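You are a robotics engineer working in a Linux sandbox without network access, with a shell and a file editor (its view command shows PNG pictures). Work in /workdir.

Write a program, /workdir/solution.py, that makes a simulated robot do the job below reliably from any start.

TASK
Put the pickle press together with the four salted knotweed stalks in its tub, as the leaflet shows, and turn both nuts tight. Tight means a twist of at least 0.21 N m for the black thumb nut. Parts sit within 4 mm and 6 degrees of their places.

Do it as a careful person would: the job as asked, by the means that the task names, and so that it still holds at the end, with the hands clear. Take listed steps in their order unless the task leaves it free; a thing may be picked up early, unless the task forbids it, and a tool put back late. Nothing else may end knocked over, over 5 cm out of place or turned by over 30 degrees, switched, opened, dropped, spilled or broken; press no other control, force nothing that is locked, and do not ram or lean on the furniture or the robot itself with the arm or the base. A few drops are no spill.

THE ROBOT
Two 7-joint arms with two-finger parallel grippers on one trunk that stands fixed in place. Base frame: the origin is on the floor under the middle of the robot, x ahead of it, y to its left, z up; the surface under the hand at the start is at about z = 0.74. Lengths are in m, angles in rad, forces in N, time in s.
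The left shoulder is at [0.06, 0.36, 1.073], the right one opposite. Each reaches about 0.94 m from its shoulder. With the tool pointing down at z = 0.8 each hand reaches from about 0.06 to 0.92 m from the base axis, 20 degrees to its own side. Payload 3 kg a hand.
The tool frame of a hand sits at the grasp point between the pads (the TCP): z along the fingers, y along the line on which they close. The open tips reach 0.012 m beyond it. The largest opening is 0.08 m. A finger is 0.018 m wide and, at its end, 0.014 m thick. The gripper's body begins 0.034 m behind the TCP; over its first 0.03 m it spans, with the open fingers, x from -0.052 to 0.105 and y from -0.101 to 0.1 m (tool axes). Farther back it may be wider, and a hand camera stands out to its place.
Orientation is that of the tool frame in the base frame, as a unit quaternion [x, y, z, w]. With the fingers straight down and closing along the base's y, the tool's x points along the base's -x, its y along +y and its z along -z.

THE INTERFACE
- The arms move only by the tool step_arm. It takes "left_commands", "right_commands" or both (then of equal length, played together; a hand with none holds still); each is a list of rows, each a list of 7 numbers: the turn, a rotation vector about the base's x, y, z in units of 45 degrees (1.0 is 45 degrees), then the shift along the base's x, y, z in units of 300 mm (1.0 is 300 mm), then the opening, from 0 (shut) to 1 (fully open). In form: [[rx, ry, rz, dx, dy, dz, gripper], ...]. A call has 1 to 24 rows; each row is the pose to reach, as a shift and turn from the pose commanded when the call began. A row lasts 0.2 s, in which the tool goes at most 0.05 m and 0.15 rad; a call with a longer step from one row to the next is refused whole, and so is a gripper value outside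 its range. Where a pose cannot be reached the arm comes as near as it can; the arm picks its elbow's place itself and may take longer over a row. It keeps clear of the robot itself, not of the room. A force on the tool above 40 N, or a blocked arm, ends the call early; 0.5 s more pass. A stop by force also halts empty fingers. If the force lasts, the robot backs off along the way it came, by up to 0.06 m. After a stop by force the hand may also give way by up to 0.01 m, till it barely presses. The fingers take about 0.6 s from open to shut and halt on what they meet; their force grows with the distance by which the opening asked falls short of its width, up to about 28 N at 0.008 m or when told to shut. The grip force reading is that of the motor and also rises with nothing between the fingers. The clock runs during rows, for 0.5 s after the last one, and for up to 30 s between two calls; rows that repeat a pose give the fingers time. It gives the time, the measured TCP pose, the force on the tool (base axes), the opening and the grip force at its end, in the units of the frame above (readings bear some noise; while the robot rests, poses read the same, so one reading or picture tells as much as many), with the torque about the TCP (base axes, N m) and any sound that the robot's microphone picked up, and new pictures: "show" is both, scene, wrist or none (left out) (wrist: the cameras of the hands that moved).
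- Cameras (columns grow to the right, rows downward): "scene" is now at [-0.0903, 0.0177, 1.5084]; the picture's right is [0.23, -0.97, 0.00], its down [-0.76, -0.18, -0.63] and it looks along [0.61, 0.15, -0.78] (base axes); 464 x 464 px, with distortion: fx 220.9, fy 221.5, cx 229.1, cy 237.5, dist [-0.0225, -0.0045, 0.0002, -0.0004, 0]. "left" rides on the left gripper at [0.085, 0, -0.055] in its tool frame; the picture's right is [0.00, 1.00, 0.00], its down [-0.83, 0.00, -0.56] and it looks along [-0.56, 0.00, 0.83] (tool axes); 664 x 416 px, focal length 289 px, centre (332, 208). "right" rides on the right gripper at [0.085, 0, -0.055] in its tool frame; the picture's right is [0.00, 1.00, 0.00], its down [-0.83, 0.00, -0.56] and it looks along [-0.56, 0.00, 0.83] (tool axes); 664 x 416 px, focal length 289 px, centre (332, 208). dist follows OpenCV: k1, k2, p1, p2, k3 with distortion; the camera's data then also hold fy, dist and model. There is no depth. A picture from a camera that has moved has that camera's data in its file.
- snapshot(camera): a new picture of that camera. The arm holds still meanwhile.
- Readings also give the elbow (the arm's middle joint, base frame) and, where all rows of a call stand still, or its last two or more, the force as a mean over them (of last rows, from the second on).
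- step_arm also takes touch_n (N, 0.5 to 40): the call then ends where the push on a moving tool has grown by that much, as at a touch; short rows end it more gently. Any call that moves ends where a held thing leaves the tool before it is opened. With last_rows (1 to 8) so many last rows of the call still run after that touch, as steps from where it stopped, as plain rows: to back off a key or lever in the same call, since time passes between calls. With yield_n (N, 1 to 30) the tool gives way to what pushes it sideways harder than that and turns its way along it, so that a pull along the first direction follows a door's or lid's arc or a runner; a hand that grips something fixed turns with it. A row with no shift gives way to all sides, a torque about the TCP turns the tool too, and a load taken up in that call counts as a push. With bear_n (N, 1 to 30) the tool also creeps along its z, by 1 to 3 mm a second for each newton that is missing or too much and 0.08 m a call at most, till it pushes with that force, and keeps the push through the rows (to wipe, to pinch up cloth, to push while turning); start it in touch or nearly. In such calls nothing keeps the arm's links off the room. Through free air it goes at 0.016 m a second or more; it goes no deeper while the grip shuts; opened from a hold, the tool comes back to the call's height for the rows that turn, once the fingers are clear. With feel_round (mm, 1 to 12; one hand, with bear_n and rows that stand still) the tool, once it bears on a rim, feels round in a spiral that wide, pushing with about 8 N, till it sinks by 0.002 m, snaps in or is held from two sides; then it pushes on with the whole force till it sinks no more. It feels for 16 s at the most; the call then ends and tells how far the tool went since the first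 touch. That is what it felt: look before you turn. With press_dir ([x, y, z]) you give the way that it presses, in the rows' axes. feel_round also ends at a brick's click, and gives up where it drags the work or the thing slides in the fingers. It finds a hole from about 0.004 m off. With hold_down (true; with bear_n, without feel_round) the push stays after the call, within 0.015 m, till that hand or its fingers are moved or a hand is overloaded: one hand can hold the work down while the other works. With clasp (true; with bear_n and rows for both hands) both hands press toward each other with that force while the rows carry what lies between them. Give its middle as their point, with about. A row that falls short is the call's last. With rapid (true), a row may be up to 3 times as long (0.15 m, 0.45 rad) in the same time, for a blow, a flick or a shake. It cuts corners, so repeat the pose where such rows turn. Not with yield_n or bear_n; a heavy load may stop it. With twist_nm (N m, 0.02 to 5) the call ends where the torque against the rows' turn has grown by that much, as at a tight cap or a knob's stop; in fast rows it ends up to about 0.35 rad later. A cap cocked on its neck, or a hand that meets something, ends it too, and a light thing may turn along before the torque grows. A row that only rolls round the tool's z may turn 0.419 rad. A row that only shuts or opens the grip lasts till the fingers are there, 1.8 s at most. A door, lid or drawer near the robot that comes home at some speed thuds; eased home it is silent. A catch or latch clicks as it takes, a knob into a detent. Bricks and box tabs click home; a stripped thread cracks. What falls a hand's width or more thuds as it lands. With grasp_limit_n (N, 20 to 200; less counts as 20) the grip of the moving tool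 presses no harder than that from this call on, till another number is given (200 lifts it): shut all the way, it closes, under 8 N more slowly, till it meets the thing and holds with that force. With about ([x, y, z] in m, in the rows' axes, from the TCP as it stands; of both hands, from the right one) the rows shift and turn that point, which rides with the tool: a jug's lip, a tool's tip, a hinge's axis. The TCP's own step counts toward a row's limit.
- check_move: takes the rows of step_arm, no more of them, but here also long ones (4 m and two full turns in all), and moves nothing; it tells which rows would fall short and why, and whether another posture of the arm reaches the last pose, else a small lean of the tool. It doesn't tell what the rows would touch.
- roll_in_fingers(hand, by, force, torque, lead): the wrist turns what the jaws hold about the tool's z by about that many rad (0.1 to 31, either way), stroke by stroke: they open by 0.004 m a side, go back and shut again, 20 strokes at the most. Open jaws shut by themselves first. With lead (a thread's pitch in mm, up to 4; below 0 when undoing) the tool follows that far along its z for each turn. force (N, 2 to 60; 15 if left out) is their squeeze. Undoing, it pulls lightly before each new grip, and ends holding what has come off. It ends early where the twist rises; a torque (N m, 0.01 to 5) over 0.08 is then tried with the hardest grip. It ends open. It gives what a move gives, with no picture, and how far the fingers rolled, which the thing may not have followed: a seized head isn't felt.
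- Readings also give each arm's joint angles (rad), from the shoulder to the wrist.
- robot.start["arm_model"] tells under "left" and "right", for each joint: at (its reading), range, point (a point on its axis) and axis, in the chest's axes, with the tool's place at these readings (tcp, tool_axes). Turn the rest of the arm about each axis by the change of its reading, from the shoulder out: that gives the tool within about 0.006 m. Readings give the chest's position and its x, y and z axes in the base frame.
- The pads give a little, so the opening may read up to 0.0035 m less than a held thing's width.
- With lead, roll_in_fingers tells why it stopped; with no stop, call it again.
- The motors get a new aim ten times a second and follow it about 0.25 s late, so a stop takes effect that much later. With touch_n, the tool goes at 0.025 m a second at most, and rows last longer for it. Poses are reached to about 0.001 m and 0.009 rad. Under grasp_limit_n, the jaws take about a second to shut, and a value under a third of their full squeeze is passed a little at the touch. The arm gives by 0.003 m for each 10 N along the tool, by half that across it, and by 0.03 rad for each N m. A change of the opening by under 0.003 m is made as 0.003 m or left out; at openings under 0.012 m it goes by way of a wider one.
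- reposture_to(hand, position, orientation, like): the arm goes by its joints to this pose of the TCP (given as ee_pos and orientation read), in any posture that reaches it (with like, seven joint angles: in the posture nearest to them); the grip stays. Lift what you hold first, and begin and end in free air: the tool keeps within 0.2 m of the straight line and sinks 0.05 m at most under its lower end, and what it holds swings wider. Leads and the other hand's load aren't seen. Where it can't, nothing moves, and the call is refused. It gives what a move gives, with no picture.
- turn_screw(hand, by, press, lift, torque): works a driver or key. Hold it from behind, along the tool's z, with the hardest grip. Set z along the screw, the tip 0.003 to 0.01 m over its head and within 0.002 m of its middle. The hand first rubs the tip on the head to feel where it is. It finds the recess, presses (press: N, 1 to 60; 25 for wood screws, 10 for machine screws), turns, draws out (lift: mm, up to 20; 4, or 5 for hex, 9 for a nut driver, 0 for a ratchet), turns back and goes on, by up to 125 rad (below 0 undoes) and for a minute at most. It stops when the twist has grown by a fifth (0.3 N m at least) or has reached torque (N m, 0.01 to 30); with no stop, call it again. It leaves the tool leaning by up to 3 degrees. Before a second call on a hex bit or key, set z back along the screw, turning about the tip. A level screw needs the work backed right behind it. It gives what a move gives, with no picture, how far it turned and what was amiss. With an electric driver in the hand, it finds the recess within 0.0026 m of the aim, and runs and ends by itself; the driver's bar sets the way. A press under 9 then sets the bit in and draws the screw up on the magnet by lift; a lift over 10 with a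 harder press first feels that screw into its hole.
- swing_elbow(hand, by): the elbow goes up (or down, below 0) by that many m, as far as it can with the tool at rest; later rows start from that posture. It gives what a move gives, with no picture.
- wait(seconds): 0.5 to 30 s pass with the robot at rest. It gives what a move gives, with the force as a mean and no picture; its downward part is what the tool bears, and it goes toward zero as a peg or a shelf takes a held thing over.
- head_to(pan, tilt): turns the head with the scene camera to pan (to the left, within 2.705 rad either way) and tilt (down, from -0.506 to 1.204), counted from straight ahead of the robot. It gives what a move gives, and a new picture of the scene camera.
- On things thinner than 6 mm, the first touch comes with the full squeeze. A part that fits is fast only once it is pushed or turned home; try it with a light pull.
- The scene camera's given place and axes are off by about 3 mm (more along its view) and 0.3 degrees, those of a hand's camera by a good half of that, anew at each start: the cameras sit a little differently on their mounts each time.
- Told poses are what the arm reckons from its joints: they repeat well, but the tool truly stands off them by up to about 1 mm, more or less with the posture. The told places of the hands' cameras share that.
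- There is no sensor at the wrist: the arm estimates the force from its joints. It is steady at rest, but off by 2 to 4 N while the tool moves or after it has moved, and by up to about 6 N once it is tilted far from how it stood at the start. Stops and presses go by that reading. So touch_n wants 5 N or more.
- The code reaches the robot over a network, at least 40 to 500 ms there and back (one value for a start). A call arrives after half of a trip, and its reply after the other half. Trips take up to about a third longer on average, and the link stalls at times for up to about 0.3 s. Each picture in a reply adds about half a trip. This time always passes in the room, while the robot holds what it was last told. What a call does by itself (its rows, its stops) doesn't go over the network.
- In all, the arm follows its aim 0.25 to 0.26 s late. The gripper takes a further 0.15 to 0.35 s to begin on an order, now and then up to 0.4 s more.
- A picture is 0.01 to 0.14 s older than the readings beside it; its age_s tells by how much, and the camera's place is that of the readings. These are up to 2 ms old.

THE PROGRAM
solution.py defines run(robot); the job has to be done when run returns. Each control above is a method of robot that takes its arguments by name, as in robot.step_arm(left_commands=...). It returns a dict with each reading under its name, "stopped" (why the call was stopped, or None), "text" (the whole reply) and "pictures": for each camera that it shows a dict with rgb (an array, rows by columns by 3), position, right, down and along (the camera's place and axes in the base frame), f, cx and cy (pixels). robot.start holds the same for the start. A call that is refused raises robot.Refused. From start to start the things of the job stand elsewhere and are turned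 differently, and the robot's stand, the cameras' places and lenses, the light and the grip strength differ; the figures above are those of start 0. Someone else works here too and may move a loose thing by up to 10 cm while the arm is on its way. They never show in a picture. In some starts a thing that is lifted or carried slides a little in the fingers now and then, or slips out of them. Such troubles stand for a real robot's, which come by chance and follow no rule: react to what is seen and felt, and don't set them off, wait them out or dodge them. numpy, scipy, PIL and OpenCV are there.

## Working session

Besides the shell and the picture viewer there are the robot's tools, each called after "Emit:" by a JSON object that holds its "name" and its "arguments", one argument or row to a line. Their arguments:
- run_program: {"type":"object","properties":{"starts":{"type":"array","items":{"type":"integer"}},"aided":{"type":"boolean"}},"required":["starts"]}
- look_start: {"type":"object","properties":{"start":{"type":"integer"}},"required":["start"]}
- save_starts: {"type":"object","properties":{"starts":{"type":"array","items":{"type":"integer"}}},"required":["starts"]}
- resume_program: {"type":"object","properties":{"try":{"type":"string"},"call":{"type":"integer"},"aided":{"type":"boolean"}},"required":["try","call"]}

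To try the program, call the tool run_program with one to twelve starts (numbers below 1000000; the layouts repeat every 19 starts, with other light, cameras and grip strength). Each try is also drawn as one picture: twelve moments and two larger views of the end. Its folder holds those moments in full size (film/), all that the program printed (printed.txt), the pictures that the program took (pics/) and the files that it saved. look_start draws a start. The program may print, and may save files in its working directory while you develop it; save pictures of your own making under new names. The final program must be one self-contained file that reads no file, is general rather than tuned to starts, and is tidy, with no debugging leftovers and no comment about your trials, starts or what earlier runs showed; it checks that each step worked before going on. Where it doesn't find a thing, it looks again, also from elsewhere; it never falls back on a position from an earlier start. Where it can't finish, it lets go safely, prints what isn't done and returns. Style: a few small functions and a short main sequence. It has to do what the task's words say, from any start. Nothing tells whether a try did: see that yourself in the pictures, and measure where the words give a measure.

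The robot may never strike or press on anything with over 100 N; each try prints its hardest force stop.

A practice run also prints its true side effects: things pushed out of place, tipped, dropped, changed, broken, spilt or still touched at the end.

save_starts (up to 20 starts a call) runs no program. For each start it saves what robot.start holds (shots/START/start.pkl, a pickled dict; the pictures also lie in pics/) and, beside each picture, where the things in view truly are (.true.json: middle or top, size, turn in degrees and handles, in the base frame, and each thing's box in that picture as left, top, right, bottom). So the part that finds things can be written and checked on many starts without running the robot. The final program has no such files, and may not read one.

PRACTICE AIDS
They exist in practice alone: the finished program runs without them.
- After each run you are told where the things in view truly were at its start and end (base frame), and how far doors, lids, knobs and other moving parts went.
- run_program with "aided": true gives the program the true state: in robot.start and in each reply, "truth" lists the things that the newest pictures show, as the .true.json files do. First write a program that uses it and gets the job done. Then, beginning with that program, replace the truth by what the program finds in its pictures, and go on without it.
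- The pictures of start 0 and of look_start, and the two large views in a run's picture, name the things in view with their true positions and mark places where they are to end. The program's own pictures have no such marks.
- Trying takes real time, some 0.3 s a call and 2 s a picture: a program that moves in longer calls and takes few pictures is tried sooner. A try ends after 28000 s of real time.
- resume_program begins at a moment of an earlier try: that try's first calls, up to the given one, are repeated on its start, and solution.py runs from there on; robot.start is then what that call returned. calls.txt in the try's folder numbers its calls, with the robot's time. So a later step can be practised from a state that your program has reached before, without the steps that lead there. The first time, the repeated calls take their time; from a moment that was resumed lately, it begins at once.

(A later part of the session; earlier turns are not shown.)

```bash
cd /workdir && cat src/c_vision.py
```

```text
# ---------------------------------------------------------------- seeing

MOUNT = shift(0.085, 0, -0.055) @ turn(-np.arctan2(85, 125) * Y) @ turn(90 * DEG * Z)
CELL = 3 * MM


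@dataclass(eq=False)
class Thing:
    model: Model
    pose: np.ndarray
    spread: np.ndarray = None          # covariance of its shift and turn, in the base's axes
    match: float = 0.0                 # the share of its edges that the pictures showed

    @property
    def solids(self):
        return self.model.solids.at(self.pose)


def spread_of(shifts, turns, axes=np.eye(4), lever=(0, 0, 0)):
    """A covariance from deviations in mm and degrees along a pose's axes, for a point on a lever."""
    deviations = np.r_[np.ones(3) * shifts * MM, np.ones(3) * turns * DEG]
    rotate = np.kron(np.eye(2), axes[:3, :3])
    rotate[:3, 3:] = np.cross(axes[:3, :3].T, lever).T
    return rotate @ np.diag(deviations ** 2) @ rotate.T


def sample(image, pixels):
    flat = pixels.reshape(-1, pixels.shape[-2], 2).astype(np.float32)
    out = cv2.remap(image, flat, None, cv2.INTER_LINEAR, borderMode=cv2.BORDER_REPLICATE)
    return out.reshape(pixels.shape[:-1] + image.shape[2:])


def balanced(rgb):
    """Redness, yellowness and lightness, measured from the prevailing grey of the table."""
    log = np.log(cv2.GaussianBlur(rgb, (0, 0), 1.0) + 4)
    colour = log @ np.array([[1, 0, 1 / 3], [-1.55, 1, 1 / 3], [0.55, -1, 1 / 3]], np.float32)
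    some = colour[::4, ::4].reshape(-1, 3)
    grey = np.array([0, 0.03, np.percentile(some[:, 2], 65)])
    for width in (0.12, 0.08, 0.06, 0.05, 0.05):
        weight = np.exp(-0.5 * (((some - grey) / (0.6 * width, width, 0.4)) ** 2).sum(1))
        grey = weight @ some / weight.sum()
    return np.moveaxis(colour - grey.astype(np.float32), -1, 0)


class View:
    """A picture of a hand camera that truly sits at `mount` on its tool."""

    def __init__(self, picture, opening, mount):
        told = shift(*picture["position"])
        told[:3, :3] = Rotation.from_matrix(np.array([picture[k] for k in ("right", "down", "along")]).T).as_matrix()
        self.tool = told @ inv(MOUNT)
        self.pose = self.tool @ mount
        self.eye = self.pose[:3, 3]
        self.focus, self.centre = picture["f"], np.array([picture["cx"], picture["cy"]]) - 0.5
        self.fingers = fingers(opening).at(self.tool)
        rgb = np.asarray(picture["rgb"], np.float32)
        self.shape = np.array(rgb.shape[1::-1])
        self.colour = balanced(rgb)
        self.image = cv2.GaussianBlur(rgb, (0, 0), 0.7)

    def project(self, points):
        local = (points - self.eye) @ self.pose[:3, :3]
        return self.centre + self.focus * local[..., :2] / np.maximum(local[..., 2:], 1e-3)

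    def holds(self, pixels, margin=4):
        return ((pixels > margin) & (pixels < self.shape - margin)).all(-1)

    def free(self, solids):
        """A mask of the pixels that neither the fingers nor these boxes cover."""
        mask = np.ones(self.shape[::-1], np.float32)
        corners = np.array(list(itertools.product((-1, 1), repeat=3)))
        covers = union(self.fingers, *solids)
        for pose, half in zip(covers.pose, covers.half):
            pixels = self.project(apply(pose, corners * (half + 1.5 * MM)))
            cv2.fillConvexPoly(mask, cv2.convexHull(np.clip(pixels, -2e4, 2e4).astype(np.int32)), 0)
        return mask

    def contrast(self, edges, reach):
        """How sharply the colour changes across each edge sample, at half pixels to either side."""
        pixels = self.project(edges[:, :3])
        along = unit(self.project(edges[:, :3] + 0.1 * MM * edges[:, 3:6]) - pixels)
        across = along[:, ::-1] * (1, -1)
        steps = np.arange(-reach - 1, reach + 1.1, 0.5)
        spots = pixels[:, None] + steps[:, None] * across[:, None] + np.arange(-2, 3)[:, None, None, None] * along[:, None]
        profile = sample(self.image, spots).mean(0)
        change = (profile[:, 2:] - profile[:, :-2]) / (profile.mean((1, 2), keepdims=True) + 20)
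        light = change.mean(2)
        return across, steps[1:-1], np.sqrt(light ** 2 + 4 * ((change - light[..., None]) ** 2).sum(2))


def outlines(edges, eye):
    """The edge samples as seen from this eye, and which of them show: a rounded edge only as an outline."""
    sight = unit(edges[:, :3] - eye)
    across = np.cross(edges[:, 3:6], sight)
    radius, crest = np.linalg.norm(edges[:, 6:], axis=1), (unit(across) * edges[:, 6:]).sum(1)
    shows = (np.abs(crest) >= np.sqrt(0.5) * radius) & (np.linalg.norm(across, axis=1) > 0.3)
    return np.hstack([edges[:, :3] + unit(across) * (radius * np.sign(crest))[:, None], edges[:, 3:]]), shows


def visible_edges(model, pose, view, others):
    """The model's edge samples, in its own frame, that this view should show."""
    edges, keep = outlines(model.edges, apply(inv(pose), view.eye))
    points = apply(pose, edges[:, :3])
    keep &= view.holds(view.project(points))
    if keep.any():
        covers = union(view.fingers, *others, *([] if model.clear else [model.solids.at(pose)]))
        keep[keep] = covers.entry(view.eye, points[keep]) >= 1
    return edges[keep]


def strongest(view, edges, reach):
    """For each edge sample: the way across it, and the offset and strength of the likeliest edge there."""
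    across, steps, change = view.contrast(edges, reach)
    peak = (change[:, 1:-1] >= change[:, :-2]) & (change[:, 1:-1] > change[:, 2:])
    merit = peak * np.sqrt(change[:, 1:-1]) * np.exp(-(steps[1:-1] / reach) ** 2)
    best = merit.argmax(1) + 1
    a, b, c = (change[np.arange(len(best)), best + k] for k in (-1, 0, 1))
    offset = steps[best] + 0.25 * np.clip((a - c) / np.minimum(a - 2 * b + c, -1e-9), -1, 1)
    return across, offset, peak.any(1) * ramp(b, 0.01, 0.04)


def pull(thing, pose, view, edges, reach):
    """What one view tells of the pose: normal equations, eased for the view's own errors."""
    world = carried(pose, edges)
    points = world[:, :3]
    across, offset, strength = strongest(view, world, reach)
    nudged = view.project(points + 1e-5 * np.eye(3)[:, None]) - view.project(points)
    slope = (nudged * across).sum(2).T / 1e-5
    slope = np.hstack([slope, np.cross(points - pose[:3, 3], slope)])
    weighted = slope.T * strength / (1 + (offset / (0.3 * reach)) ** 2) ** 2
    sight = pose[:3, 3] - view.eye
    blur = 0.25 * MM / thing.model.size
    error = spread_of(0.15 + 2 * np.linalg.norm(sight), blur / DEG)
    error[:3, :3] += blur ** 2 * np.outer(sight, sight)
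    ease = np.linalg.inv(np.eye(6) + weighted @ slope @ error)
    return ease @ weighted @ slope, ease @ weighted @ offset


def coarse(thing, seen):
    """The pose within the thing's spread whose edges lie best on those of the views."""
    tables = []
    for view, edges in seen:
        world = carried(thing.pose, edges)
        across, steps, change = view.contrast(world, 30)
        merit = cv2.GaussianBlur(np.sqrt(np.minimum(change, 0.2)), (13, 1), 2.0)
        tables.append((view, world[:, :3], across, merit))
    random = np.random.default_rng(0)
    root = np.linalg.cholesky(thing.spread + 1e-12 * np.eye(6))
    kept = np.zeros((1, 6))
    for width, keep in ((1.2, 12), (0.5, 8), (0.25, 4), (0.12, 1)):
        tried = np.vstack([kept, kept[random.integers(len(kept), size=300)] + width * random.normal(size=(300, 6))])
        change = tried @ root.T
        turns = Rotation.from_rotvec(change[:, 3:]).as_matrix().transpose(0, 2, 1)
        merits = []
        for view, points, across, merit in tables:
            shifted = (points - thing.pose[:3, 3]) @ turns + thing.pose[:3, 3] + change[:, None, :3]
            offset = ((view.project(shifted) - view.project(points)) * across).sum(2)
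            merits.append(merit[np.arange(len(points)), np.clip(np.rint(2 * offset) + 61, 0, 122).astype(int)])
        kept = tried[np.argsort(0.002 * (tried ** 2).sum(1) - np.hstack(merits).mean(1))[:keep]]
    change = root @ kept[0]
    return moved(thing.pose, change[:3], change[3:])


def fit(thing, views, others):
    """The thing with its pose drawn onto the edges in the views, as far as its spread allows."""
    def seen_from(pose):
        pairs = [(view, visible_edges(thing.model, pose, view, others)) for view in views]
        return [(view, edges) for view, edges in pairs if len(edges) >= 12]

    seen = seen_from(thing.pose)
    pose = coarse(thing, seen) if seen else thing.pose
    seen = seen_from(pose)
    if not seen:
        return replace(thing, match=0.0)
    trust = np.linalg.inv(thing.spread)
    for reach in (5, 4, 3, 3, 2.5, 2.5):
        pulls = [pull(thing, pose, view, edges, reach) for view, edges in seen]
        strayed = np.r_[pose[:3, 3] - thing.pose[:3, 3], rotvec(thing.pose, pose)]
        spread = np.linalg.inv(trust + sum(p[0] for p in pulls))
        change = spread @ (sum(p[1] for p in pulls) - trust @ strayed)
        pose = moved(pose, change[:3], change[3:])
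    found = [strongest(view, carried(pose, edges), 3) for view, edges in seen]
    match = np.concatenate([strength / (1 + (offset / 1.2) ** 2) for _, offset, strength in found]).mean()
    return Thing(thing.model, pose, (spread + spread.T) / 2, match)


def best_fit(thing, views, others):
    """Like fit, but it also tries the turns that a nut's lobes or the tub's sides are easily taken for."""
    spins, spread = (0,), thing.spread
    if thing.model is NUT:
        spins, spread = (0, -20, 20), spread + spread_of(0, (0, 0, 10), thing.pose)
    elif thing.model is TUB and spread[5, 5] > (4.5 * DEG) ** 2:
        spins = 0, 90
    tries = [Thing(thing.model, thing.pose @ turn(a * DEG * Z), spread) for a in spins]
    return max((fit(t, views, others) for t in tries), key=lambda t: t.match)


def refit(model, pose, spreads, views, others, margin=0.17):
    """The fit near this pose; each wider spread must better the narrower ones by the margin."""
    best = None
    for spread in spreads:
        if not best or best.match < 0.8:
            tried = best_fit(Thing(model, pose, spread), views, others)
            best = tried if not best or tried.match > best.match + margin else best
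    return best


def spots(model, views, things, level, area):
    """Where, and turned how, the model's colour patterns show in the views, as (score, pose)."""
    masked = [t.solids for t in things if t.model in (LEAFLET, model)]
    xs, ys = (np.arange(low - 0.2, high + 0.2, CELL) for low, high in area)
    cells = np.stack(np.meshgrid(xs, ys, [level], indexing="ij"), -1)[:, :, 0]
    cues = [(view, np.dstack([model.cue(*view.colour) * free, free]))
            for view in views for free in [np.pad(view.free(masked)[2:-2, 2:-2], 2)]]

    @lru_cache(None)
    def plan(z):
        total = sum(sample(cue, view.project(cells + z * Z)) for view, cue in cues)
        return np.dstack([total[..., 0] / np.maximum(total[..., 1], 0.5), np.minimum(total[..., 1], 1)])

    rim = int(0.2 / CELL)
    found = []
    for rank, (stance, marks, turns) in enumerate(model.stances):
        scores = []
        for yaw in turns:
            sums = np.zeros((2, len(xs) - 2 * rim, len(ys) - 2 * rim, 2), np.float32)
            for (x, y, z), weight in zip(apply(turn(yaw * Z), marks[:, :3]), marks[:, 3]):
                i, j = np.clip(np.rint(np.array([x, y]) / CELL).astype(int) + rim, 0, 2 * rim)
                sums[int(weight < 0)] += np.float32(abs(weight)) * plan(round(z, 3))[i:i + sums.shape[1], j:j + sums.shape[2]]
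            means = sums[..., 0] / np.maximum(sums[..., 1], 0.01)
            scores.append((means[0] - means[1]) * ramp(sums[..., 1].min(0), 0.3, 0.8))
        scores = np.array(scores)
        best = scores.max(0)
        for i, j in np.argwhere((best == cv2.dilate(best, np.ones((9, 9)))) & (best > 0.2)):
            where = shift(*cells[i + rim, j + rim]) @ turn(turns[scores[:, i, j].argmax()] * Z)
            found.append((np.tanh(1.5 * best[i, j]) * 0.92 ** rank, where @ stance))
    return sorted(found, key=lambda spot: -spot[0])


AREA = (0.2, 0.9), (-0.6, 0.6)
TABLETOP = box((0, 1500), both(1500), (-200, 0)).at(shift(z=TABLE))


def heights(points, ground):
    """How high the ground is under each of these points."""
    above = points * (1, 1, 0) + (TABLE + 0.03) * Z
    return TABLE + 0.03 - 0.1 * ground.entry(above, above - 0.1 * Z) + 0.25 * MM


def lowest_rest(points, middle, ground):
    """The rise and the two tilts that bring these points to rest on the ground with their middle lowest."""
    tops = heights(points, ground)
    if np.ptp(tops) < MM:
        return tops.max() - points[:, 2].min(), 0, 0
    x, y, _ = (points - middle).T
    lifts = np.c_[np.ones(len(x)), y, -x]
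    return linprog((1, 0, 0), -lifts, points[:, 2] - tops, bounds=[both(1), both(0.25), both(0.25)]).x


def resting(model, pose, things):
    """The thing about at this spot, as it would rest on the table, the boards and the base."""
    points = apply(pose, model.solids.skin(0.3 * model.size))
    points = points[points[:, 2] < points[:, 2].min() + 12 * MM]
    slabs = [t.solids.first() for t in things if t.model in (BOARD, TRAY, BASE) and not model.large]
    rests = np.array([lowest_rest(points + slip, pose[:3, 3] + slip, union(TABLETOP, *slabs))
                      for slip in 4 * MM * np.array([X, Y, -X, -Y])])
    tilts = np.c_[rests[:, 1:], np.zeros(4)]
    changes = np.c_[np.outer(rests[:, 0], Z), tilts - np.outer(tilts @ pose[:3, 2], pose[:3, 2])]
    wide, tilt = 4 + 60 * model.size, 2 if tilts.any() else 0.5
    spread = spread_of((wide, wide, 0.4 + 0.4 * tilt), (tilt, tilt, 5)) + np.cov(changes.T)
    return Thing(model, moved(pose, *changes.mean(0).reshape(2, 3)), spread)


def on_table(model, views, things):
    """Guesses at things of this model that lie about, as (score, thing)."""
    return ((score, resting(model, pose, things)) for score, pose in spots(model, views, things, TABLE + 4 * MM, AREA))


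def on_press(model, views, things):
    """Guesses at things of this model that have come down somewhere on the press, as (score, thing)."""
    found = [spot for base in things if base.model is BASE for level in TABLE + np.arange(20, 110, 8) * MM
             for spot in spots(model, views, things, level, [(v - 0.11, v + 0.11) for v in base.pose[:2, 3]])]
    return ((score, Thing(model, pose, spread_of(6, (10, 10, 6)))) for score, pose in sorted(found, key=lambda s: -s[0]))


def overlap(a, b):
    """Whether two things would reach well into one another."""
    core = replace(a.solids, half=np.maximum(a.solids.half - 4 * MM, 1e-4))
    solids = b.solids.first() if b.model is BASE else b.solids
    return solids.distance(core.skin(0.3 * a.model.size)).min() < 0


def propped(thing, views, others):
    """The thing as found, unless it fits clearly better when tilted, as if propped on something."""
    if thing.match < 0.8 and not thing.model.large:
        tilted = fit(replace(thing, spread=spread_of(3, (7, 7, 3))), views, others)
        return tilted if tilted.match > thing.match + 0.15 else thing
    return thing


def detect(model, views, things, count, where=on_table):
    """Up to so many further things of this model that the views show, the surest first."""
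    others = [t.solids for t in things if not t.model.clear]
    alike = [t for t in things if t.model.cue is model.cue]
    guesses = ((score, guess) for score, guess in where(model, views, things) if not any(overlap(guess, t) for t in alike))
    fitted = []
    for score, guess in itertools.islice(guesses, count * len(model.stances) + 3):
        thing = best_fit(guess, views, others)
        fitted.append((thing.match * score, thing))
    parts = [t for t in things if not t.model.large and not model.large]
    found = []
    for merit, thing in sorted(fitted, key=lambda pair: -pair[0]):
        if merit > 0.4 and not any(overlap(thing, other) for other in alike + parts + found):
            found.append(thing)
    return [propped(thing, views, others) for thing in found[:count]]


def calibrate(pictures):
    """Where a hand's camera truly sits, from how it sees the open fingers."""
    view = View({**pictures[0], "rgb": np.mean([p["rgb"] for p in pictures], 0)}, 1.0, MOUNT)
    pads = fit(Thing(PADS, view.tool, spread_of(2, 0.15)), [view], [])
    return inv(pads.pose) @ view.pose
```

```bash
cd /workdir && cat src/d_plan.py src/e_job.py
```

```text
# ---------------------------------------------------------------- parts and grips

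DOWN = turn(180 * DEG * Y)
OPEN, PITCH = 80 * MM, 1.25 * MM
UPPER_ARM, FOREARM = 0.3266, 0.3928
HAND = union(box(both(22), both(102), (-105, -34)), cylinder(33, (-105, -60)),
             box((-52, 0), both(17), (-81, -46)), box((0, 107), both(23), (-85, -50)))
WRIST = union(cylinder(50, (-290, -105)), box(both(45), both(90), (-160, -125)))


@dataclass(eq=False)
class Grip:
    pose: np.ndarray                   # the tool's pose in the part's frame
    width: float                       # what the jaws read when they hold it
    opening: float
    cost: float


def grips(width, opening, tips, headings, pitches=(0, -12, 12, -25, 25), cost=0.0, frame=np.eye(4)):
    """Grips from above with the fingertips down to these points (mm); the first of each are preferred."""
    out = []
    for (i, tip), (j, yaw), pitch in itertools.product(enumerate(tips), enumerate(headings), pitches):
        above = 12 * np.cos(pitch * DEG) + 9 * abs(np.sin(pitch * DEG))
        pose = shift(*(tip + above * Z) * MM) @ turn(yaw * DEG * Z) @ DOWN @ turn(pitch * DEG * Y)
        out.append(Grip(frame @ pose, width * MM, opening * MM, cost + 0.4 * (i > 0) + 0.4 * j + abs(pitch) / 40))
    return out


@dataclass(eq=False)
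class Part:
    model: Model
    seats: list                        # its places, in the frame of the press's base
    alike: list                        # turns that leave it as it is
    grips: list
    depth: float                       # how far above its seat it begins to engage
    rim: tuple = ()                    # the half sizes (mm) of the rim that it goes into
    fall: float = 0.0                  # how far above its seat it may be let go
    aside: float = 0.0                 # how far aside it has to be held for the press to show
    stances: int = 1                   # in how many of its model's stances it may be put down


def seats(z, xs=(0,), lying=np.eye(4)):
    return [shift(x * MM, 0, z * MM) @ lying for x in xs]


def spins(step, ends=(np.eye(4),)):
    return [turn(a * Z) @ end for a in yaws(360, step) for end in ends]


EITHER_END = np.eye(4), DOWN
STEPS = (
    Part(TUB, seats(19.6), spins(180), grips(2.8, 28, [(x, 48.6, 25) for x in (0, -22, 22)], (0, 180)),
         7.8 * MM, (61.3, 51.2)),
    Part(GRID, seats(23.4), spins(180), grips(6.4, 12, [(0, 30, 7)], (90, -90)), 41.4 * MM, (57, 47)),
    Part(STALK, seats(36, (39, 13, -13, -39), turn(90 * DEG * Z) @ LYING), spins(15, EITHER_END),
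         grips(70, 80, [(0, 0, 0), (0, 0, 2.5)], (90,), (0,), frame=inv(LYING))
         + grips(15, 26, [(x, 0, -5) for x in (0, -27, 27)], (0,), (0, -12, 12, -25, 25, 42), 2, inv(LYING)),
         42 * MM, fall=48 * MM),
    Part(PLATE, seats(45), spins(180), grips(23.6, 44, [(x, 0, 20) for x in (0, -16, 16)], (0,)),
         19.8 * MM, (57, 47), aside=80 * MM),
    Part(SLEEVE, seats(50.3, both(ROD_X)), spins(30, EITHER_END),
         grips(19, 38, [(0, 0, 20.5)], (0,))
         + grips(19, 32, [(x, 0, -7) for x in (18, 6, -4, -18)], (0,), (42, 50, 0, -20, 20), frame=inv(LYING)),
         96 * MM, fall=10 * MM, stances=2),
    Part(BAR, seats(81.1), spins(180), grips(31.6, 46, [(x, 0, 3.8) for x in (0, -25, 25)], (0,)),
         35 * MM, aside=80 * MM),
    Part(NUT, seats(104.8, both(ROD_X)), spins(60),
         grips(28.1, 46, [(0, 0, 6)], (90,)) + grips(32.2, 46, [(0, 0, 6)], (0,), (0, -25, 25, -38, 38), 1), 11 * MM),
)
PARTS = {part.model: part for part in STEPS}


@lru_cache(None)
def hand_points(opening, fine):
    steps = (3, 6, 15) if fine else (20, 20, 25)
    return np.vstack([s.skin(step * MM) for s, step in zip((fingers(opening), HAND, WRIST), steps)])


def clearance(tools, opening, solids):
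    """The least distance between the hand, in any of these poses, and the solids."""
    return min(solids.near(apply(tool, hand_points(opening, False)), 25 * MM)
               .distance(apply(tool, hand_points(opening, True))).min() for tool in tools)


def crowding(tool, opening, solids):
    """The cost of bringing the hand so near to things on its way to this pose and from it."""
    room = clearance([tool], opening, solids)
    if room > 0.8 * MM:
        way = [raised(tool, 12 * MM), raised(tool, 40 * MM), backed(tool, 25 * MM), backed(tool, 60 * MM)]
        room = min(room, clearance(way, opening, solids))
    return max(0.0, 3 * MM / room - 0.5) if room > 0.8 * MM else np.inf


def release(tool, opening, solids, fall):
    """How far above this pose the hand has room to let go, and what that costs."""
    lifts = np.arange(0, fall + MM / 4, MM / 2)
    lift = lifts[bisect(lifts[:-1], False, key=lambda by: clearance([raised(tool, by)], opening, solids) > 2 * MM)]
    return lift, lift / 0.03 + crowding(raised(tool, lift), opening, solids)


def cheapest(ranked, extra):
    """Of these (cost, pose), in rising order, the one that is cheapest with its extra cost."""
    best = np.inf, None
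    for cost, pose in ranked[:10]:
        if cost < best[0]:
            best = min(best, (cost + extra(pose), pose), key=lambda pair: pair[0])
    return best


# ---------------------------------------------------------------- arms

def screwed(pose, by):
    return moved(pose, PITCH * by / (2 * np.pi) * Z, by * Z)


class Trouble(Exception):
    """Something did not go as it should."""


@dataclass(eq=False)
class Held:
    part: Part
    pose: np.ndarray                   # in the tool's frame
    width: float
    opening: float                     # how far the jaws open to let it go


class Arm:
    """One arm with its hand camera."""

    def __init__(self, robot, readings, side):
        self.robot, self.readings, self.side = robot, readings, side
        self.sign = 1 if side == "left" else -1
        self.shoulder = np.array(readings["chest position"]) + (0.06, 0.36 * self.sign, 0)
        self.rest = shift(0.41, 0.09 + 0.51 * self.sign, 1.05) @ DOWN
        self.opening, self.mount, self.held = OPEN, None, None
        self.shunned = []              # poses at which a grip has failed

    @property
    def pose(self):
        pose = shift(*self.readings[self.side + "_ee_pos"])
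        pose[:3, :3] = Rotation.from_quat(self.readings[self.side + "_orientation"]).as_matrix()
        return pose

    @property
    def width(self):
        return self.readings[self.side + "_gripper_width"]

    @property
    def parked(self):
        return gap(self.pose, self.rest) < 0.03

    def stretch(self, tool):
        """From the shoulder to the middle of the wrist."""
        axis = tool[:3, 2]
        flange = tool[:3, 3] - 0.207 * axis - self.shoulder
        out = flange * (1, 1, 0)
        out -= (out @ axis) * axis
        return flange - 0.088 * out / np.sqrt(out @ out)

    def easy_yaw(self, tool):
        """The hand's yaw at this place with the last joint in the middle of its range."""
        x, y, _ = self.stretch(tool)
        return np.arctan2(y, x) - self.sign * 45 * DEG

    def yaw(self, tool):
        """The hand's yaw, counted the way round that the last joint can turn."""
        easy = self.easy_yaw(tool)
        return easy + wrap(np.arctan2(-tool[1, 0] - tool[0, 1], tool[1, 1] - tool[0, 0]) - easy)

    def strain(self, tool, yaw_now):
        """The cost of a pose that leans, or that lies near the limits of the arm."""
        x, y, z = self.stretch(tool)
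        near, far, yaw = math.hypot(x, y), math.hypot(x, y, z), self.yaw(tool)
        wound = abs(yaw - self.easy_yaw(tool))
        if near < 0.212 or far > 0.69 or wound > 150 * DEG:
            return np.inf
        forearm = math.atan2(near, z) + math.acos((FOREARM ** 2 + far ** 2 - UPPER_ARM ** 2) / (2 * FOREARM * far))
        bend = 2.93 - forearm - math.atan2((tool[0, 2] * x + tool[1, 2] * y) / near, -tool[2, 2])
        if bend < -0.5:
            return np.inf
        limits = (0.235 - near) / 0.02, (far - 0.53) / 0.1, (-0.3 - bend) / 0.15
        failed = sum(gap(tool, other) < 12 * MM and np.abs(tool - other).max() < 0.15 for other in self.shunned)
        return ((math.acos(min(1, -tool[2, 2])) / 0.45) ** 2 + sum(max(0, limit) ** 2 for limit in limits)
                + (wound / 3) ** 4 + 0.1 * abs(yaw - yaw_now) + 1.5 * failed)

    def ranked(self, poses, grip, steepest):
        """Those poses of a part in which this arm can hold it so, as (cost, pose) in rising order."""
        tools, yaw_now = np.reshape(poses, (-1, 4, 4)) @ grip.pose, self.yaw(self.pose)
        costs = [(self.strain(tool, yaw_now), pose) for tool, pose in zip(tools, poses) if -tool[2, 2] > np.cos(steepest)]
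        return sorted((pair for pair in costs if pair[0] < np.inf), key=lambda pair: pair[0])

    def path(self, a, b):
        """Poses from a to b, a row apart, that keep off the shoulder and within the last joint's range."""
        ends = np.array([[*p[:3, 3], self.yaw(p), *rotvec(turn(self.yaw(p) * Z) @ DOWN, p)] for p in (a, b)])
        swing = abs(ends[1, 3] - ends[0, 3]) + np.linalg.norm(ends[1, 4:] - ends[0, 4:])
        nearest = min(0.225, *(np.hypot(*self.stretch(p)[:2]) for p in (a, b)))
        poses = []
        for state in np.linspace(*ends, int(max(gap(a, b) / 0.042, swing / 0.14)) + 2)[1:]:
            pose = shift(*state[:3]) @ turn(state[4:]) @ turn(state[3] * Z) @ DOWN
            out = self.stretch(pose) * (1, 1, 0)
            poses.append(moved(pose, max(0, nearest - np.linalg.norm(out)) * unit(out)))
        return poses

    def rows(self, poses):
        start, turned, rows = self.pose, np.zeros(3), []
        for pose in poses:
            short = rotvec(start, pose)
            turned = min(short, short - 2 * np.pi * unit(short), key=lambda v: np.linalg.norm(v - turned))
            rows.append([*turned / (45 * DEG), *(pose[:3, 3] - start[:3, 3]) / 0.3, self.opening / OPEN])
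        return {self.side + "_commands": np.array(rows).tolist()}

    def play(self, poses, **options):
        """One call of step_arm; tells why it was stopped, if it was."""
        self.readings.update(self.robot.step_arm(**self.rows(poses), **options))
        if self.held and self.width < 0.4 * self.held.width:
            lost, self.held = self.held, None
            raise Trouble(f"the {lost.part.model.name} slipped out of the fingers")
        return self.readings["stopped"]

    def reaches(self, *stations):
        poses = []
        for a, b in itertools.pairwise([self.pose, *stations]):
            poses += self.path(a, b)[::-9][::-1]
        return "fall short" not in self.robot.check_move(**self.rows(poses[:24]))["text"]

    def go(self, target):
        """Move through free air."""
        for _ in range(4):
            poses = self.path(self.pose, target)
            if self.play(poses[:24]):
                raise Trouble(f"the {self.side} arm was stopped: {self.readings['stopped']}")
            if len(poses) <= 24:
                return

    def settle(self, target, within=0.6 * MM):
        """Move through free air, and correct what is then amiss."""
        for _ in range(2):
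            if gap(self.pose, target) > within or np.linalg.norm(rotvec(self.pose, target)) > within / 0.07:
                self.go(target)
        if gap(self.pose, target) > 5 * MM:
            raise Trouble(f"the {self.side} arm does not get where it should")

    def feel(self, target):
        """Move until something is touched; tells how much of the way is left."""
        for _ in range(3):
            before = self.pose
            stopped = self.play(self.path(before, target)[:24], touch_n=8)
            if not stopped or apart(self.pose, target) < 3.5 * MM or apart(self.pose, before) < 1.5 * MM:
                break
        return gap(self.pose, target)

    def roll(self, by, **options):
        """Turn about the vertical, rising or sinking as a nut on its rod; tells why it was stopped, if it was."""
        angles = np.linspace(0, by, int(abs(by) / (23 * DEG)) + 2)[1:]
        return self.play([screwed(self.pose, a) for a in angles], **options)

    def twist(self, by, **options):
        """The torque against a small clockwise turn."""
        self.roll(-by, **options)
        return self.readings[self.side + "_wrist_torque"][2]

    def jaws(self, opening):
        self.opening = opening
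        if self.play([self.pose]):
            self.play([self.pose])

    def picture(self):
        return self.robot.snapshot(camera=self.side)["pictures"][self.side]

    def look(self):
        return View(self.picture(), self.width, self.mount)


# ---------------------------------------------------------------- the bench

FIXTURES = LEAFLET, BOARD, TRAY
COUNTS = {PLATE: 1, BAR: 1, GRID: 1, TUB: 1, STALK: 4, NUT: 2, SLEEVE: 2}
OUTLOOKS = (                           # a camera's x, y to its own side, z, yaw and tilt
    (0.52, 0.25, 1.11, 0, 15), (0.36, 0.25, 1.06, 0, 5), (0.40, 0.37, 1.06, -45, 22), (0.46, 0.14, 1.08, 0, 12))


class Bench:
    """What stands where, and the arms that work there."""

    def __init__(self, robot):
        readings = dict(robot.start)
        self.arms = [Arm(robot, readings, side) for side in ("left", "right")]
        self.base, self.loose, self.seated = None, [], []

    def things(self, but=None):
        return [t for t in [self.base, *self.loose, *self.seated] if t and t is not but]

    def lying(self, model):
        return [t for t in self.loose if t.model is model]

    def obstacles(self, arm, but=None):
        resting_hands = [union(HAND, WRIST).at(other.rest) for other in self.arms if other is not arm]
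        return union(TABLETOP, *resting_hands, *(t.solids for t in self.things(but)))

    def covers(self, but=None):
        return [t.solids for t in self.things(but) if not t.model.clear]

    def free_seats(self, part):
        lanes = [upright(t.pose, self.base.pose[2, 3]) for t in self.seated if t.model is GRID and part.model is STALK]
        places = [(lanes or [self.base.pose])[0] @ seat for seat in part.seats]
        return [p for p in places if not any(t.model is part.model and gap(t.pose, p) < 0.01 for t in self.seated)]

    def press(self):
        """One model of the base and all that sits on it."""
        load = [(t.model, inv(self.base.pose) @ t.pose) for t in self.seated]
        return replace(BASE, solids=union(BASE.solids, *(model.solids.at(pose) for model, pose in load)),
                       edges=np.vstack([BASE.edges, *(carried(pose, model.edges) for model, pose in load)]))

    def move_base(self, pose):
        if self.base and pose[:3, 0] @ self.base.pose[:3, 0] < 0:
            pose = pose @ turn(180 * DEG * Z)
        for thing in self.seated:
            thing.pose = pose @ inv(self.base.pose) @ thing.pose
        self.base = Thing(BASE, pose)

    def enter(self, thing):
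        """Note a thing as seated if it lies in a place that is due, else as loose; tells which."""
        due = next((part for part in STEPS if self.free_seats(part)), None) if self.base else None
        skin = apply(thing.pose, thing.model.solids.skin(10 * MM))
        for seat in self.free_seats(due) if due and due.model is thing.model else ():
            if thing.model.solids.at(seat).distance(skin).max() < 4 * MM:
                as_seen = {GRID: upright(thing.pose, seat[2, 3]), NUT: shift(*seat[:3, 3]) @ turn(heading(thing.pose) * Z)}
                self.seated.append(Thing(thing.model, as_seen.get(thing.model, seat)))
                return True
        self.loose.append(thing)
        return False

    def travel(self, arm, target):
        """Go up, across and down, no higher than it takes to pass over everything."""
        points = hand_points(arm.held.opening if arm.held else arm.opening, False)
        if arm.held:
            points = np.vstack([points, apply(arm.held.pose, arm.held.part.model.solids.skin(15 * MM))])
        solids = union(TABLETOP.at(shift(z=0.055)), *(t.solids for t in self.things()))
        start = arm.pose
        for level in max(start[2, 3], target[2, 3]) + np.arange(0, 0.2, 0.015):
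            up, over = (raised(p, level - p[2, 3]) for p in (start, target))
            if all(solids.distance(apply(p, points)).min() > 22 * MM for p in [up, *arm.path(up, over)]):
                break
        if gap(start, up) > MM:
            arm.go(up)
        arm.go(over)
        if gap(over, target) > MM:
            arm.go(target)

    def withdraw(self, *arms, but=None):
        for arm in arms or self.arms:
            if arm is not but and not arm.parked:
                self.travel(arm, arm.rest)


def outlook(arm, x, y, z, yaw, tilt):
    """The tool's pose for a view over the table."""
    tool = turn(arm.sign * yaw * DEG * Z) @ turn((34.2 - tilt) * DEG * Y) @ DOWN
    return moved(tool, (x, 0.03 + arm.sign * y, z) - (tool @ MOUNT)[:3, 3])


def survey(bench):
    """Find everything anew with the free hands' cameras; while something is missing, look from further places."""
    pictures = {}
    for arm in sorted(bench.arms, key=lambda arm: arm.parked):
        if arm.held:
            bench.withdraw(arm)
        else:
            pictures[arm], arm.opening = [], OPEN
    for count, place in enumerate(OUTLOOKS, 1):
        for arm in pictures:
            bench.travel(arm, outlook(arm, *place))
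            pictures[arm].append(arm.picture())
        if count > 1 and identify(bench, pictures):
            return
    if not bench.base:
        raise Trouble("the base of the press is nowhere to be seen")


def identify(bench, pictures):
    """Enter what the pictures show (from one hand alone, just the base); tells whether nothing is missing."""
    for arm in pictures:
        if arm.mount is None:
            arm.mount = calibrate(pictures[arm])
    views = [View(picture, OPEN, arm.mount) for arm in pictures for picture in pictures[arm]]
    if len(pictures) < 2:
        return find_base(bench, views)
    bench.loose = [t for t in bench.loose if t.model.large]
    found = [find(bench, views, model) for model in FIXTURES] + [find_base(bench, views)]
    for thing in [t for t in bench.seated if t.model is bench.seated[-1].model is not NUT]:
        bench.seated.remove(thing)
        check_seat(bench, thing, views)
    return all(found + [find(bench, views, model) for model in COUNTS])


def find_base(bench, views):
    found = detect(bench.press(), views, [t for t in bench.loose if t.model.large], 1)
    if found:
        bench.move_base(found[0].pose)
    return bool(found)


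def find(bench, views, model):
    """Enter the things of this model that lie about or have fallen on the press; tells whether that is all."""
    if model.large:
        others = [t for t in bench.loose if t.model is not model]
        bench.loose = others + (detect(model, views, others, 1) or bench.lying(model))
        return bool(bench.lying(model))
    missing = COUNTS[model] - sum(t.model is model for t in bench.things())
    for where in on_table, on_press:
        for thing in detect(model, views, bench.things(), missing, where) if missing else ():
            bench.enter(thing)
            missing -= 1
    return not missing


def check_seat(bench, thing, views):
    """Look for a part where it was put, and enter it as it is seen; tells whether it sits."""
    seen = refit(thing.model, thing.pose, [spread_of(1.5, 1.5), spread_of(4, 5)], views, bench.covers(), 0.05)
    return seen.match > 0.35 and bench.enter(seen)


def check_base(bench, arm, view):
    """Refresh the base's pose from a close view; tells whether it still stands about where it did."""
    covers = [t.solids for t in bench.loose if not t.model.clear]
    if arm.held and not arm.held.part.model.clear:
        covers.append(arm.held.part.model.solids.at(view.tool @ arm.held.pose))
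    spreads = [spread_of((wide, wide, 0.6), (0.25, 0.25, turned)) for wide, turned in ((2, 1.5), (8, 4), (1, 0.7))]
    press = refit(bench.press(), upright(bench.base.pose, TABLE), spreads[:2], [view], covers)
    if press.match > 0.45:
        bench.move_base(press.pose)
        covers += [t.solids for t in bench.seated]
        bench.move_base(refit(BASE, upright(press.pose, TABLE), spreads[2:], [view], covers).pose)
    return press.match > 0.45
```

```bash
cd /workdir && cat src/f_job.py
```

```text
# ---------------------------------------------------------------- taking and placing

HOVER, STEEPEST = 65 * MM, 55 * DEG


@dataclass(eq=False)
class Plan:
    cost: float
    arm: Arm
    grip: Grip
    thing: Thing
    start: np.ndarray                  # the thing's pose, turned to suit the grip
    goal: np.ndarray


def plans(bench, part, things, spots=None):
    """Ways to take one of these things to a free seat, or else to one of the spots: the best first."""
    goals, steepest, fall = (bench.free_seats(part), 30 * DEG, part.fall) if spots is None else (spots, STEEPEST, 0)
    options = []
    for arm, grip in itertools.product(bench.arms, part.grips):
        starts = {thing: arm.ranked([thing.pose @ t for t in part.alike], grip, STEEPEST) for thing in things}
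        ends = any(starts.values()) and arm.ranked([goal @ t for goal in goals for t in part.alike], grip, steepest)
        cost = grip.cost + 0.5 * arm.parked
        options += [(cost + starts[t][0][0] + ends[0][0], cost, arm, grip, t, starts[t], ends)
                    for t in things if starts[t] and ends]

    def complete(_, cost, arm, grip, thing, starts, ends):
        around, others = bench.obstacles(arm), bench.obstacles(arm, thing)
        taking, start = cheapest(starts, lambda p: crowding(p @ grip.pose, grip.opening, around))
        if taking < np.inf:
            putting, goal = cheapest(ends, lambda p: release(p @ grip.pose, grip.opening, others, fall)[1])
            if putting < np.inf:
                return Plan(cost + taking + putting, arm, grip, thing, start, goal)

    completed = filter(None, itertools.starmap(complete, sorted(options, key=lambda option: option[0])))
    while batch := list(itertools.islice(completed, 6)):
        yield from sorted(batch, key=lambda plan: plan.cost)


def choose(bench, part, things, spots=None):
    """The best plan that its arm can carry out, with the other arm out of the way."""
    for plan in plans(bench, part, things, spots):
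        bench.withdraw(but=plan.arm)
        take, put = plan.start @ plan.grip.pose, plan.goal @ plan.grip.pose
        over = [raised(p, TABLE + 0.19 - p[2, 3]) for p in (take, put)]
        if plan.arm.reaches(over[0], backed(take, HOVER), take, *over, put):
            return plan
    return None


def clear_spots(bench, model, stance):
    """Poses in this stance for a part on the table or a board, well away from other things."""
    lying, _, turns = model.stances[stance]
    boards = [t for t in bench.loose if t.model in (BOARD, TRAY)]
    ground = union(TABLETOP, *(t.solids.first() for t in boards))
    pegs, others = (union(*(t.solids for t in bench.things() if t not in skip)) for skip in ([], boards))
    skin, found = model.solids.skin(0.3 * model.size), []
    for x, y, yaw in itertools.product(np.arange(-0.05, 0.2, 0.04), np.arange(-0.4, 0.41, 0.04), yaws(180, 45)[:len(turns)]):
        pose = shift(*bench.base.pose[:2, 3] + (x, y)) @ turn(yaw * Z) @ lying
        under = heights(apply(pose, skin * (1 + 6 * MM / model.size)), ground)
        pose = raised(pose, under.max())
        if np.ptp(under) < MM and pegs.distance(apply(raised(pose, 8 * MM), skin)).min() > 7 * MM:
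            found.append((0.1 * np.hypot(x, y) - min(others.distance(apply(pose, skin)).min(), 0.07), pose))
    return [pose for _, pose in sorted(found, key=lambda spot: spot[0])[:30 + 30 * (len(turns) > 1)]]


def pick(bench, plan):
    """Look at the part from close by, take it and lift it, unless the look shows no room for the fingers."""
    arm, grip, thing = plan.arm, plan.grip, plan.thing
    name = thing.model.name
    arm.opening = grip.opening
    bench.travel(arm, backed(plan.start @ grip.pose, HOVER))
    spreads = [thing.spread + spread_of((wide, wide, 0.5), (0.5, 0.5, turned)) for wide, turned in ((3, 3), (10, 10))]
    seen = refit(thing.model, plan.start, spreads, [arm.look()], bench.covers(thing))
    if seen.match < 0.5:
        raise Trouble(f"the {name} is not where it was")
    thing.pose = seen.pose
    tool = thing.pose @ grip.pose
    if clearance([tool, backed(tool, 25 * MM)], grip.opening, bench.obstacles(arm)) < 0:
        return False
    arm.shunned.append(tool)
    arm.settle(backed(tool, 25 * MM))
    if arm.feel(tool) > 3.5 * MM:
        raise Trouble(f"the fingers met something on their way to the {name}")
    before = inv(arm.pose) @ thing.pose
    arm.jaws(0)
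    if not 0.5 * grip.width < arm.width < grip.width + 5 * MM:
        arm.jaws(grip.opening)
        raise Trouble(f"the fingers missed the {name}")
    pose = inv(grip.pose)
    pose[[0, 2], 3] = before[[0, 2], 3]
    arm.held = Held(PARTS[thing.model], pose, arm.width, grip.opening)
    arm.shunned.pop()
    bench.loose.remove(thing)
    arm.feel(raised(arm.pose, 20 * MM))
    return True


def check_hold(arm, view):
    """See how the part truly sits in the fingers: as it was taken, or slid."""
    pose = view.tool @ arm.held.pose
    spreads = [spread_of(shifts, turns, view.tool, pose[:3, 3] - view.tool[:3, 3])
               for shifts, turns in (((1.1, 0.3, 1.0), (0.7, 1.2, 0.7)), ((3, 0.5, 8), (1.5, 6, 2)))]
    arm.held.pose = inv(view.tool) @ refit(arm.held.part.model, pose, spreads, [view], []).pose


def aim(bench, arm, seat):
    """The tool's pose for letting the held part go at this seat, and how far above the seat that is."""
    tool = bench.base.pose @ seat @ inv(arm.held.pose)
    lift, cost = release(tool, arm.held.opening, bench.obstacles(arm), arm.held.part.fall)
    if cost == np.inf:
        raise Trouble(f"the {arm.held.part.model.name} has slid too far in the fingers")
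    return raised(tool, lift), lift


def line_up(bench, arm, seat):
    """Bring the held part over its seat, looking twice on the way down; tells whether the press was there."""
    depth, aside = arm.held.part.depth, arm.held.part.aside
    sides = [aim(bench, arm, seat)[0] @ shift(y=y, z=-30 * MM) for y in both(aside)]
    costs = [arm.strain(side, arm.yaw(side)) + crowding(side, arm.held.opening, bench.obstacles(arm)) for side in sides]
    for move, height in ((bench.travel, max(depth, ROD_TOP * MM - seat[2, 3]) + 25 * MM), (Arm.go, depth + 10 * MM)):
        tool, lift = aim(bench, arm, seat)
        move(arm, raised(tool, max(height - lift, 10 * MM)) @ shift(y=both(aside)[np.argmin(costs)]))
        view = arm.look()
        check_hold(arm, view)
        if not check_base(bench, arm, view):
            return False
    return True


def lead_in(arm, tool):
    """Lead a flat part into its rim: one corner first and up against both walls, then level and down.
    As that has pushed the rim aside, the part pushes it back before it is set in the middle."""
    part = arm.held.part
    corner = part.model.solids.half[0] * (1, 1, 0)
    play, inward, floor = np.r_[part.rim, 0] * MM - corner, -(X + Y) * MM, -part.depth / MM
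    tilt, level = turn(4 * MM * (Y / corner[0] - X / corner[1])), np.eye(4)

    def station(aside, height, lean):
        lifted = shift(*(corner + aside + (part.depth + height * MM) * Z)) @ lean @ shift(*-corner)
        return tool @ arm.held.pose @ lifted @ inv(arm.held.pose)

    arm.settle(station(4 * inward, 4, tilt))
    if arm.feel(station(4 * inward, -5.5, tilt)) > 2.5 * MM:
        return False
    arm.go(station(play - 1.2 * inward, -5.5, tilt))
    arm.feel(station(play - 1.2 * inward, -5.5, level))
    arm.feel(station(-1.2 * inward, -6, level))
    if arm.feel(station(-1.2 * inward, floor - 1.5, level)) > 4.5 * MM:
        return False
    floor += (arm.pose - station(0, floor, level))[2, 3] / MM
    for aside, height in ((-play, 1.5), (0, 1.5), (0, -0.5)):
        arm.feel(station(aside, floor + height, level))
    return True


def find_way_in(arm, tool):
    """Try spots ever farther round the one where the held part has landed on a rod, till it sinks."""
    landed = moved(tool, arm.pose[:3, 3] - tool[:3, 3])
    for count in range(2, 13):
        spot = moved(landed, 0.52 * MM * np.sqrt(count) * turn(137.5 * DEG * count * Z)[:3, 0])
        arm.go(raised(spot, 2 * MM))
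        arm.feel(raised(spot, -4 * MM))
        if arm.pose[2, 3] < landed[2, 3] - 2 * MM:
            return True
    return False


def lower(arm, tool, lift):
    """Lower the held part straight, with a search wherever it catches."""
    arm.settle(raised(tool, max(arm.held.part.depth - lift, 0) + 4 * MM))
    for _ in range(5):
        arm.feel(tool if lift else raised(tool, -1.5 * MM))
        if arm.pose[2, 3] - tool[2, 3] < 3 * MM:
            return True
        if not find_way_in(arm, tool):
            break
        tool = moved(tool, (arm.pose - tool)[:3, 3] * (1, 1, 0))
    return False


def insert(bench, arm, seat):
    """Bring the held part down to its seat, or lift it out again; tells whether it got there."""
    tool, lift = aim(bench, arm, seat)
    if lead_in(arm, tool) if arm.held.part.rim else lower(arm, tool, lift):
        return True
    arm.feel(raised(arm.pose, tool[2, 3] + max(arm.held.part.depth - lift, 0) + 10 * MM - arm.pose[2, 3]))
    return False


def let_go(arm):
    opening, arm.held = arm.held.opening, None
    arm.jaws(opening)
    arm.feel(backed(arm.pose, 15 * MM))
    arm.go(backed(arm.pose, HOVER - 15 * MM))


def place(bench, arm, seat):
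    """Put the held part in this place on the press, let go and see that it sits."""
    model = arm.held.part.model
    for _ in range(5):
        if not line_up(bench, arm, seat):
            survey(bench)
        elif insert(bench, arm, seat):
            break
    else:
        raise Trouble(f"the {model.name} does not go into its place")
    let_go(arm)
    view = arm.look()
    bench.seated.append(Thing(model, bench.base.pose @ seat))
    check_base(bench, arm, view)
    placed = bench.seated.pop()
    if not check_seat(bench, placed, [view]):
        if model is not NUT:
            bench.seated.append(placed)
        raise Trouble(f"the {model.name} does not seem to sit in its place")


def set_down(bench, arm, goal):
    """Put the held part down on a clear spot."""
    bench.travel(arm, raised(goal @ inv(arm.held.pose), 20 * MM))
    check_hold(arm, arm.look())
    tool = goal @ inv(arm.held.pose)
    arm.go(raised(tool, 10 * MM))
    arm.feel(raised(tool, -2 * MM))
    bench.loose.append(Thing(arm.held.part.model, goal, spread_of((2, 2, 0.6), (0.5, 0.5, 3))))
    let_go(arm)


def unload(bench, arm):
    """Put down what this hand holds."""
    part, grip, solids = arm.held.part, Grip(inv(arm.held.pose), arm.held.width, arm.held.opening, 0), bench.obstacles(arm)
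    for stance in range(len(part.model.stances)):
        goals = [spot @ t for spot in clear_spots(bench, part.model, stance) for t in part.alike]
        cost, goal = cheapest(arm.ranked(goals, grip, 60 * DEG), lambda p: crowding(raised(p, 3 * MM) @ grip.pose, grip.opening, solids))
        if cost < np.inf:
            return set_down(bench, arm, goal)
    raise Trouble(f"there is no room to put the {part.model.name} down")


def move_aside(bench, thing):
    """Take a part to a clear spot, upright if that can be done; tells whether there was a way."""
    part = PARTS[thing.model]
    for stance in range(part.stances):
        if plan := choose(bench, part, [thing], clear_spots(bench, thing.model, stance)):
            if pick(bench, plan):
                set_down(bench, plan.arm, plan.goal)
            return True
    return False


def shut_in(bench):
    """The loose parts that could not be taken once the press has grown beside them."""
    later, found = copy(bench), []
    for part in STEPS:
        for thing in bench.lying(part.model):
            later.loose = [t for t in later.loose if t.model is not part.model] + [thing]
            takes = ((arm, grip, start) for grip in part.grips for arm in bench.arms
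                     for _, start in arm.ranked([thing.pose @ t for t in part.alike], grip, 35 * DEG)[:10])
            if all(crowding(start @ grip.pose, grip.opening, later.obstacles(arm)) > 2 for arm, grip, start in takes):
                found.append(thing)
            later.loose.remove(thing)
        later.seated = later.seated + [Thing(part.model, seat) for seat in bench.free_seats(part)]
    return found


def fit_one(bench, part):
    """Put one more part of this kind in its place; first move it, or its neighbour, aside if need be."""
    for _ in range(5):
        wanted = bench.lying(part.model)
        if plan := choose(bench, part, wanted):
            if pick(bench, plan):
                return place(bench, plan.arm, inv(bench.base.pose) @ plan.goal)
            continue
        near = [t for t in bench.loose if not t.model.large and any(0 < gap(t.pose, w.pose) < 0.12 for w in wanted)]
        if not any(move_aside(bench, thing) for thing in wanted + near):
            break
    raise Trouble(f"no {part.model.name} can be taken")


# ---------------------------------------------------------------- tightening

FLATS = PARTS[NUT].grips[0]
NUT_DOWN, STROKE = 97.25 * MM, 240 * DEG
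TWIST = 0.42                           # N m: the 0.21 that is asked for, and a margin for the reading's scatter


def wind_up(arm, nut):
    """The tool's pose on the nut's flats from which a whole stroke can be turned."""
    tool = nut.pose @ FLATS.pose
    spin = arm.easy_yaw(tool) + STROKE / 2 - arm.yaw(tool)
    return moved(tool, turned=(spin - wrap(spin, 60 * DEG)) * Z)


def over_bar(bench, pose):
    return (inv(bench.base.pose) @ pose)[2, 3] - NUT_DOWN


def check_nut(bench, arm, nut):
    """See how the nut is turned on its rod; tells how high it is seen over the bar."""
    view = arm.look()
    if not check_base(bench, arm, view):
        raise Trouble("the press is not where it was")
    seen = refit(NUT, nut.pose, [spread_of((0.4, 0.4, 2), (0.5, 0.5, 5))], [view], bench.covers(nut))
    if seen.match < 0.4:
        raise Trouble("a nut is not to be seen on its rod")
    nut.pose = shift(*nut.pose[:3, 3]) @ turn(heading(seen.pose) * Z)
    return over_bar(bench, seen.pose)


def reach_nut(bench, nut):
    """Bring open fingers down round the nut; tells which arm. A cramped one would swing its elbow wide."""
    arm = min(bench.arms, key=lambda arm: abs(np.linalg.norm(arm.stretch(nut.pose @ FLATS.pose)) - 0.43))
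    bench.withdraw(but=arm)
    arm.opening = FLATS.opening
    bench.travel(arm, backed(wind_up(arm, nut), HOVER))
    check_nut(bench, arm, nut)
    arm.settle(backed(wind_up(arm, nut), 25 * MM))
    if arm.feel(wind_up(arm, nut)) > 3 * MM:
        raise Trouble("the fingers met something on their way to a nut")
    return arm


def draw_up(arm, last_yaw, idle):
    """Turn the nut in small steps, bearing on it so that the press stays put; tells whether it got tight."""
    width, twists, tight = arm.width, [], False
    arm.play([arm.pose] * 6, bear_n=12)
    while not tight and not arm.readings["stopped"] and arm.yaw(arm.pose) > last_yaw and len(twists) < 100:
        slack = len(twists) > 2 and max(twists[-2:]) < 0.2
        twists.append(arm.twist((6 if slack else 2) * DEG, bear_n=min(14 + 2 * len(twists), 17)) - idle)
        pried_open = arm.width > width + 1.5 * MM
        tight = sum(twists[-4:]) / 4 > (0.7 * TWIST if pried_open else TWIST)
    arm.play([arm.pose] * 5, bear_n=1)
    return tight


def stroke(bench, arm, nut, idle):
    """Turn the nut on by one stroke, briskly till it nears the bar; tells whether it got tight."""
    if arm.roll(arm.yaw(wind_up(arm, nut)) - arm.yaw(arm.pose)):
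        raise Trouble("the hand cannot turn round a nut")
    arm.settle(wind_up(arm, nut), 1.3 * MM)
    arm.jaws(0)
    if abs(arm.width - FLATS.width - 2 * MM) > 4 * MM:
        raise Trouble("the fingers missed a nut")
    start = arm.yaw(arm.pose)
    brisk = np.clip(2 * np.pi * over_bar(bench, nut.pose) / PITCH - 90 * DEG, 0, STROKE)
    near = arm.roll(-brisk, twist_nm=0.3) or brisk < STROKE
    tight = near and draw_up(arm, start - STROKE, idle)
    nut.pose = screwed(nut.pose, arm.yaw(arm.pose) - start)
    arm.jaws(FLATS.opening)
    return tight


def tighten(bench, nut):
    """Screw a nut down till it is tight, and see that it has come down on the bar."""
    arm = reach_nut(bench, nut)
    idle = np.mean([arm.twist(2 * DEG) for _ in range(6)])
    if not any(stroke(bench, arm, nut, idle) for _ in range(16)):
        raise Trouble("a nut turns without getting tight")
    arm.go(backed(arm.pose, 45 * MM))
    if check_nut(bench, arm, nut) > 2.5 * MM:
        raise Trouble("a nut is stuck above the bar")


def tighten_both(bench):
    """Tighten the nuts by turns, as each may ease the other, till one is found to be still tight."""
    for count, nut in enumerate(3 * [thing for thing in bench.seated if thing.model is NUT]):
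        before = over_bar(bench, nut.pose)
        tighten(bench, nut)
        if count > 1 and before - over_bar(bench, nut.pose) < PITCH * 13 / 360:
            return


# ---------------------------------------------------------------- the job

ATTEMPTS = 14


def stand_clear(bench):
    """Take the hands up out of the work, and put down what they hold."""
    for arm in bench.arms:
        if not arm.held and not arm.opening:
            arm.jaws(min(arm.width + 10 * MM, OPEN))
        if arm.pose[2, 3] < TABLE + 0.17:
            arm.feel(raised(arm.pose, 30 * MM))
    for arm in bench.arms:
        if arm.held:
            unload(bench, arm)


def assemble(bench):
    """Take stock, and carry on with the leaflet's steps from wherever the work stands."""
    stand_clear(bench)
    survey(bench)
    for thing in shut_in(bench):
        move_aside(bench, thing)
    for part in STEPS:
        while bench.free_seats(part):
            fit_one(bench, part)
    tighten_both(bench)


def undone(bench):
    missing = [part.model.name for part in STEPS if not bench.base or bench.free_seats(part)]
    return ", ".join([f"fitting the {name}" for name in missing] + ["tightening the nuts"])


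def run(robot):
    bench = Bench(robot)
    for _ in range(ATTEMPTS):
        try:
            assemble(bench)
            print("The press is put together and both nuts are tight.")
            break
        except (Trouble, robot.Refused) as trouble:
            print(f"Taking stock again: {trouble}.")
    else:
        print(f"Not done: {undone(bench)}.")
        with suppress(Trouble, robot.Refused):
            stand_clear(bench)
    with suppress(Trouble, robot.Refused):
        bench.withdraw()
```

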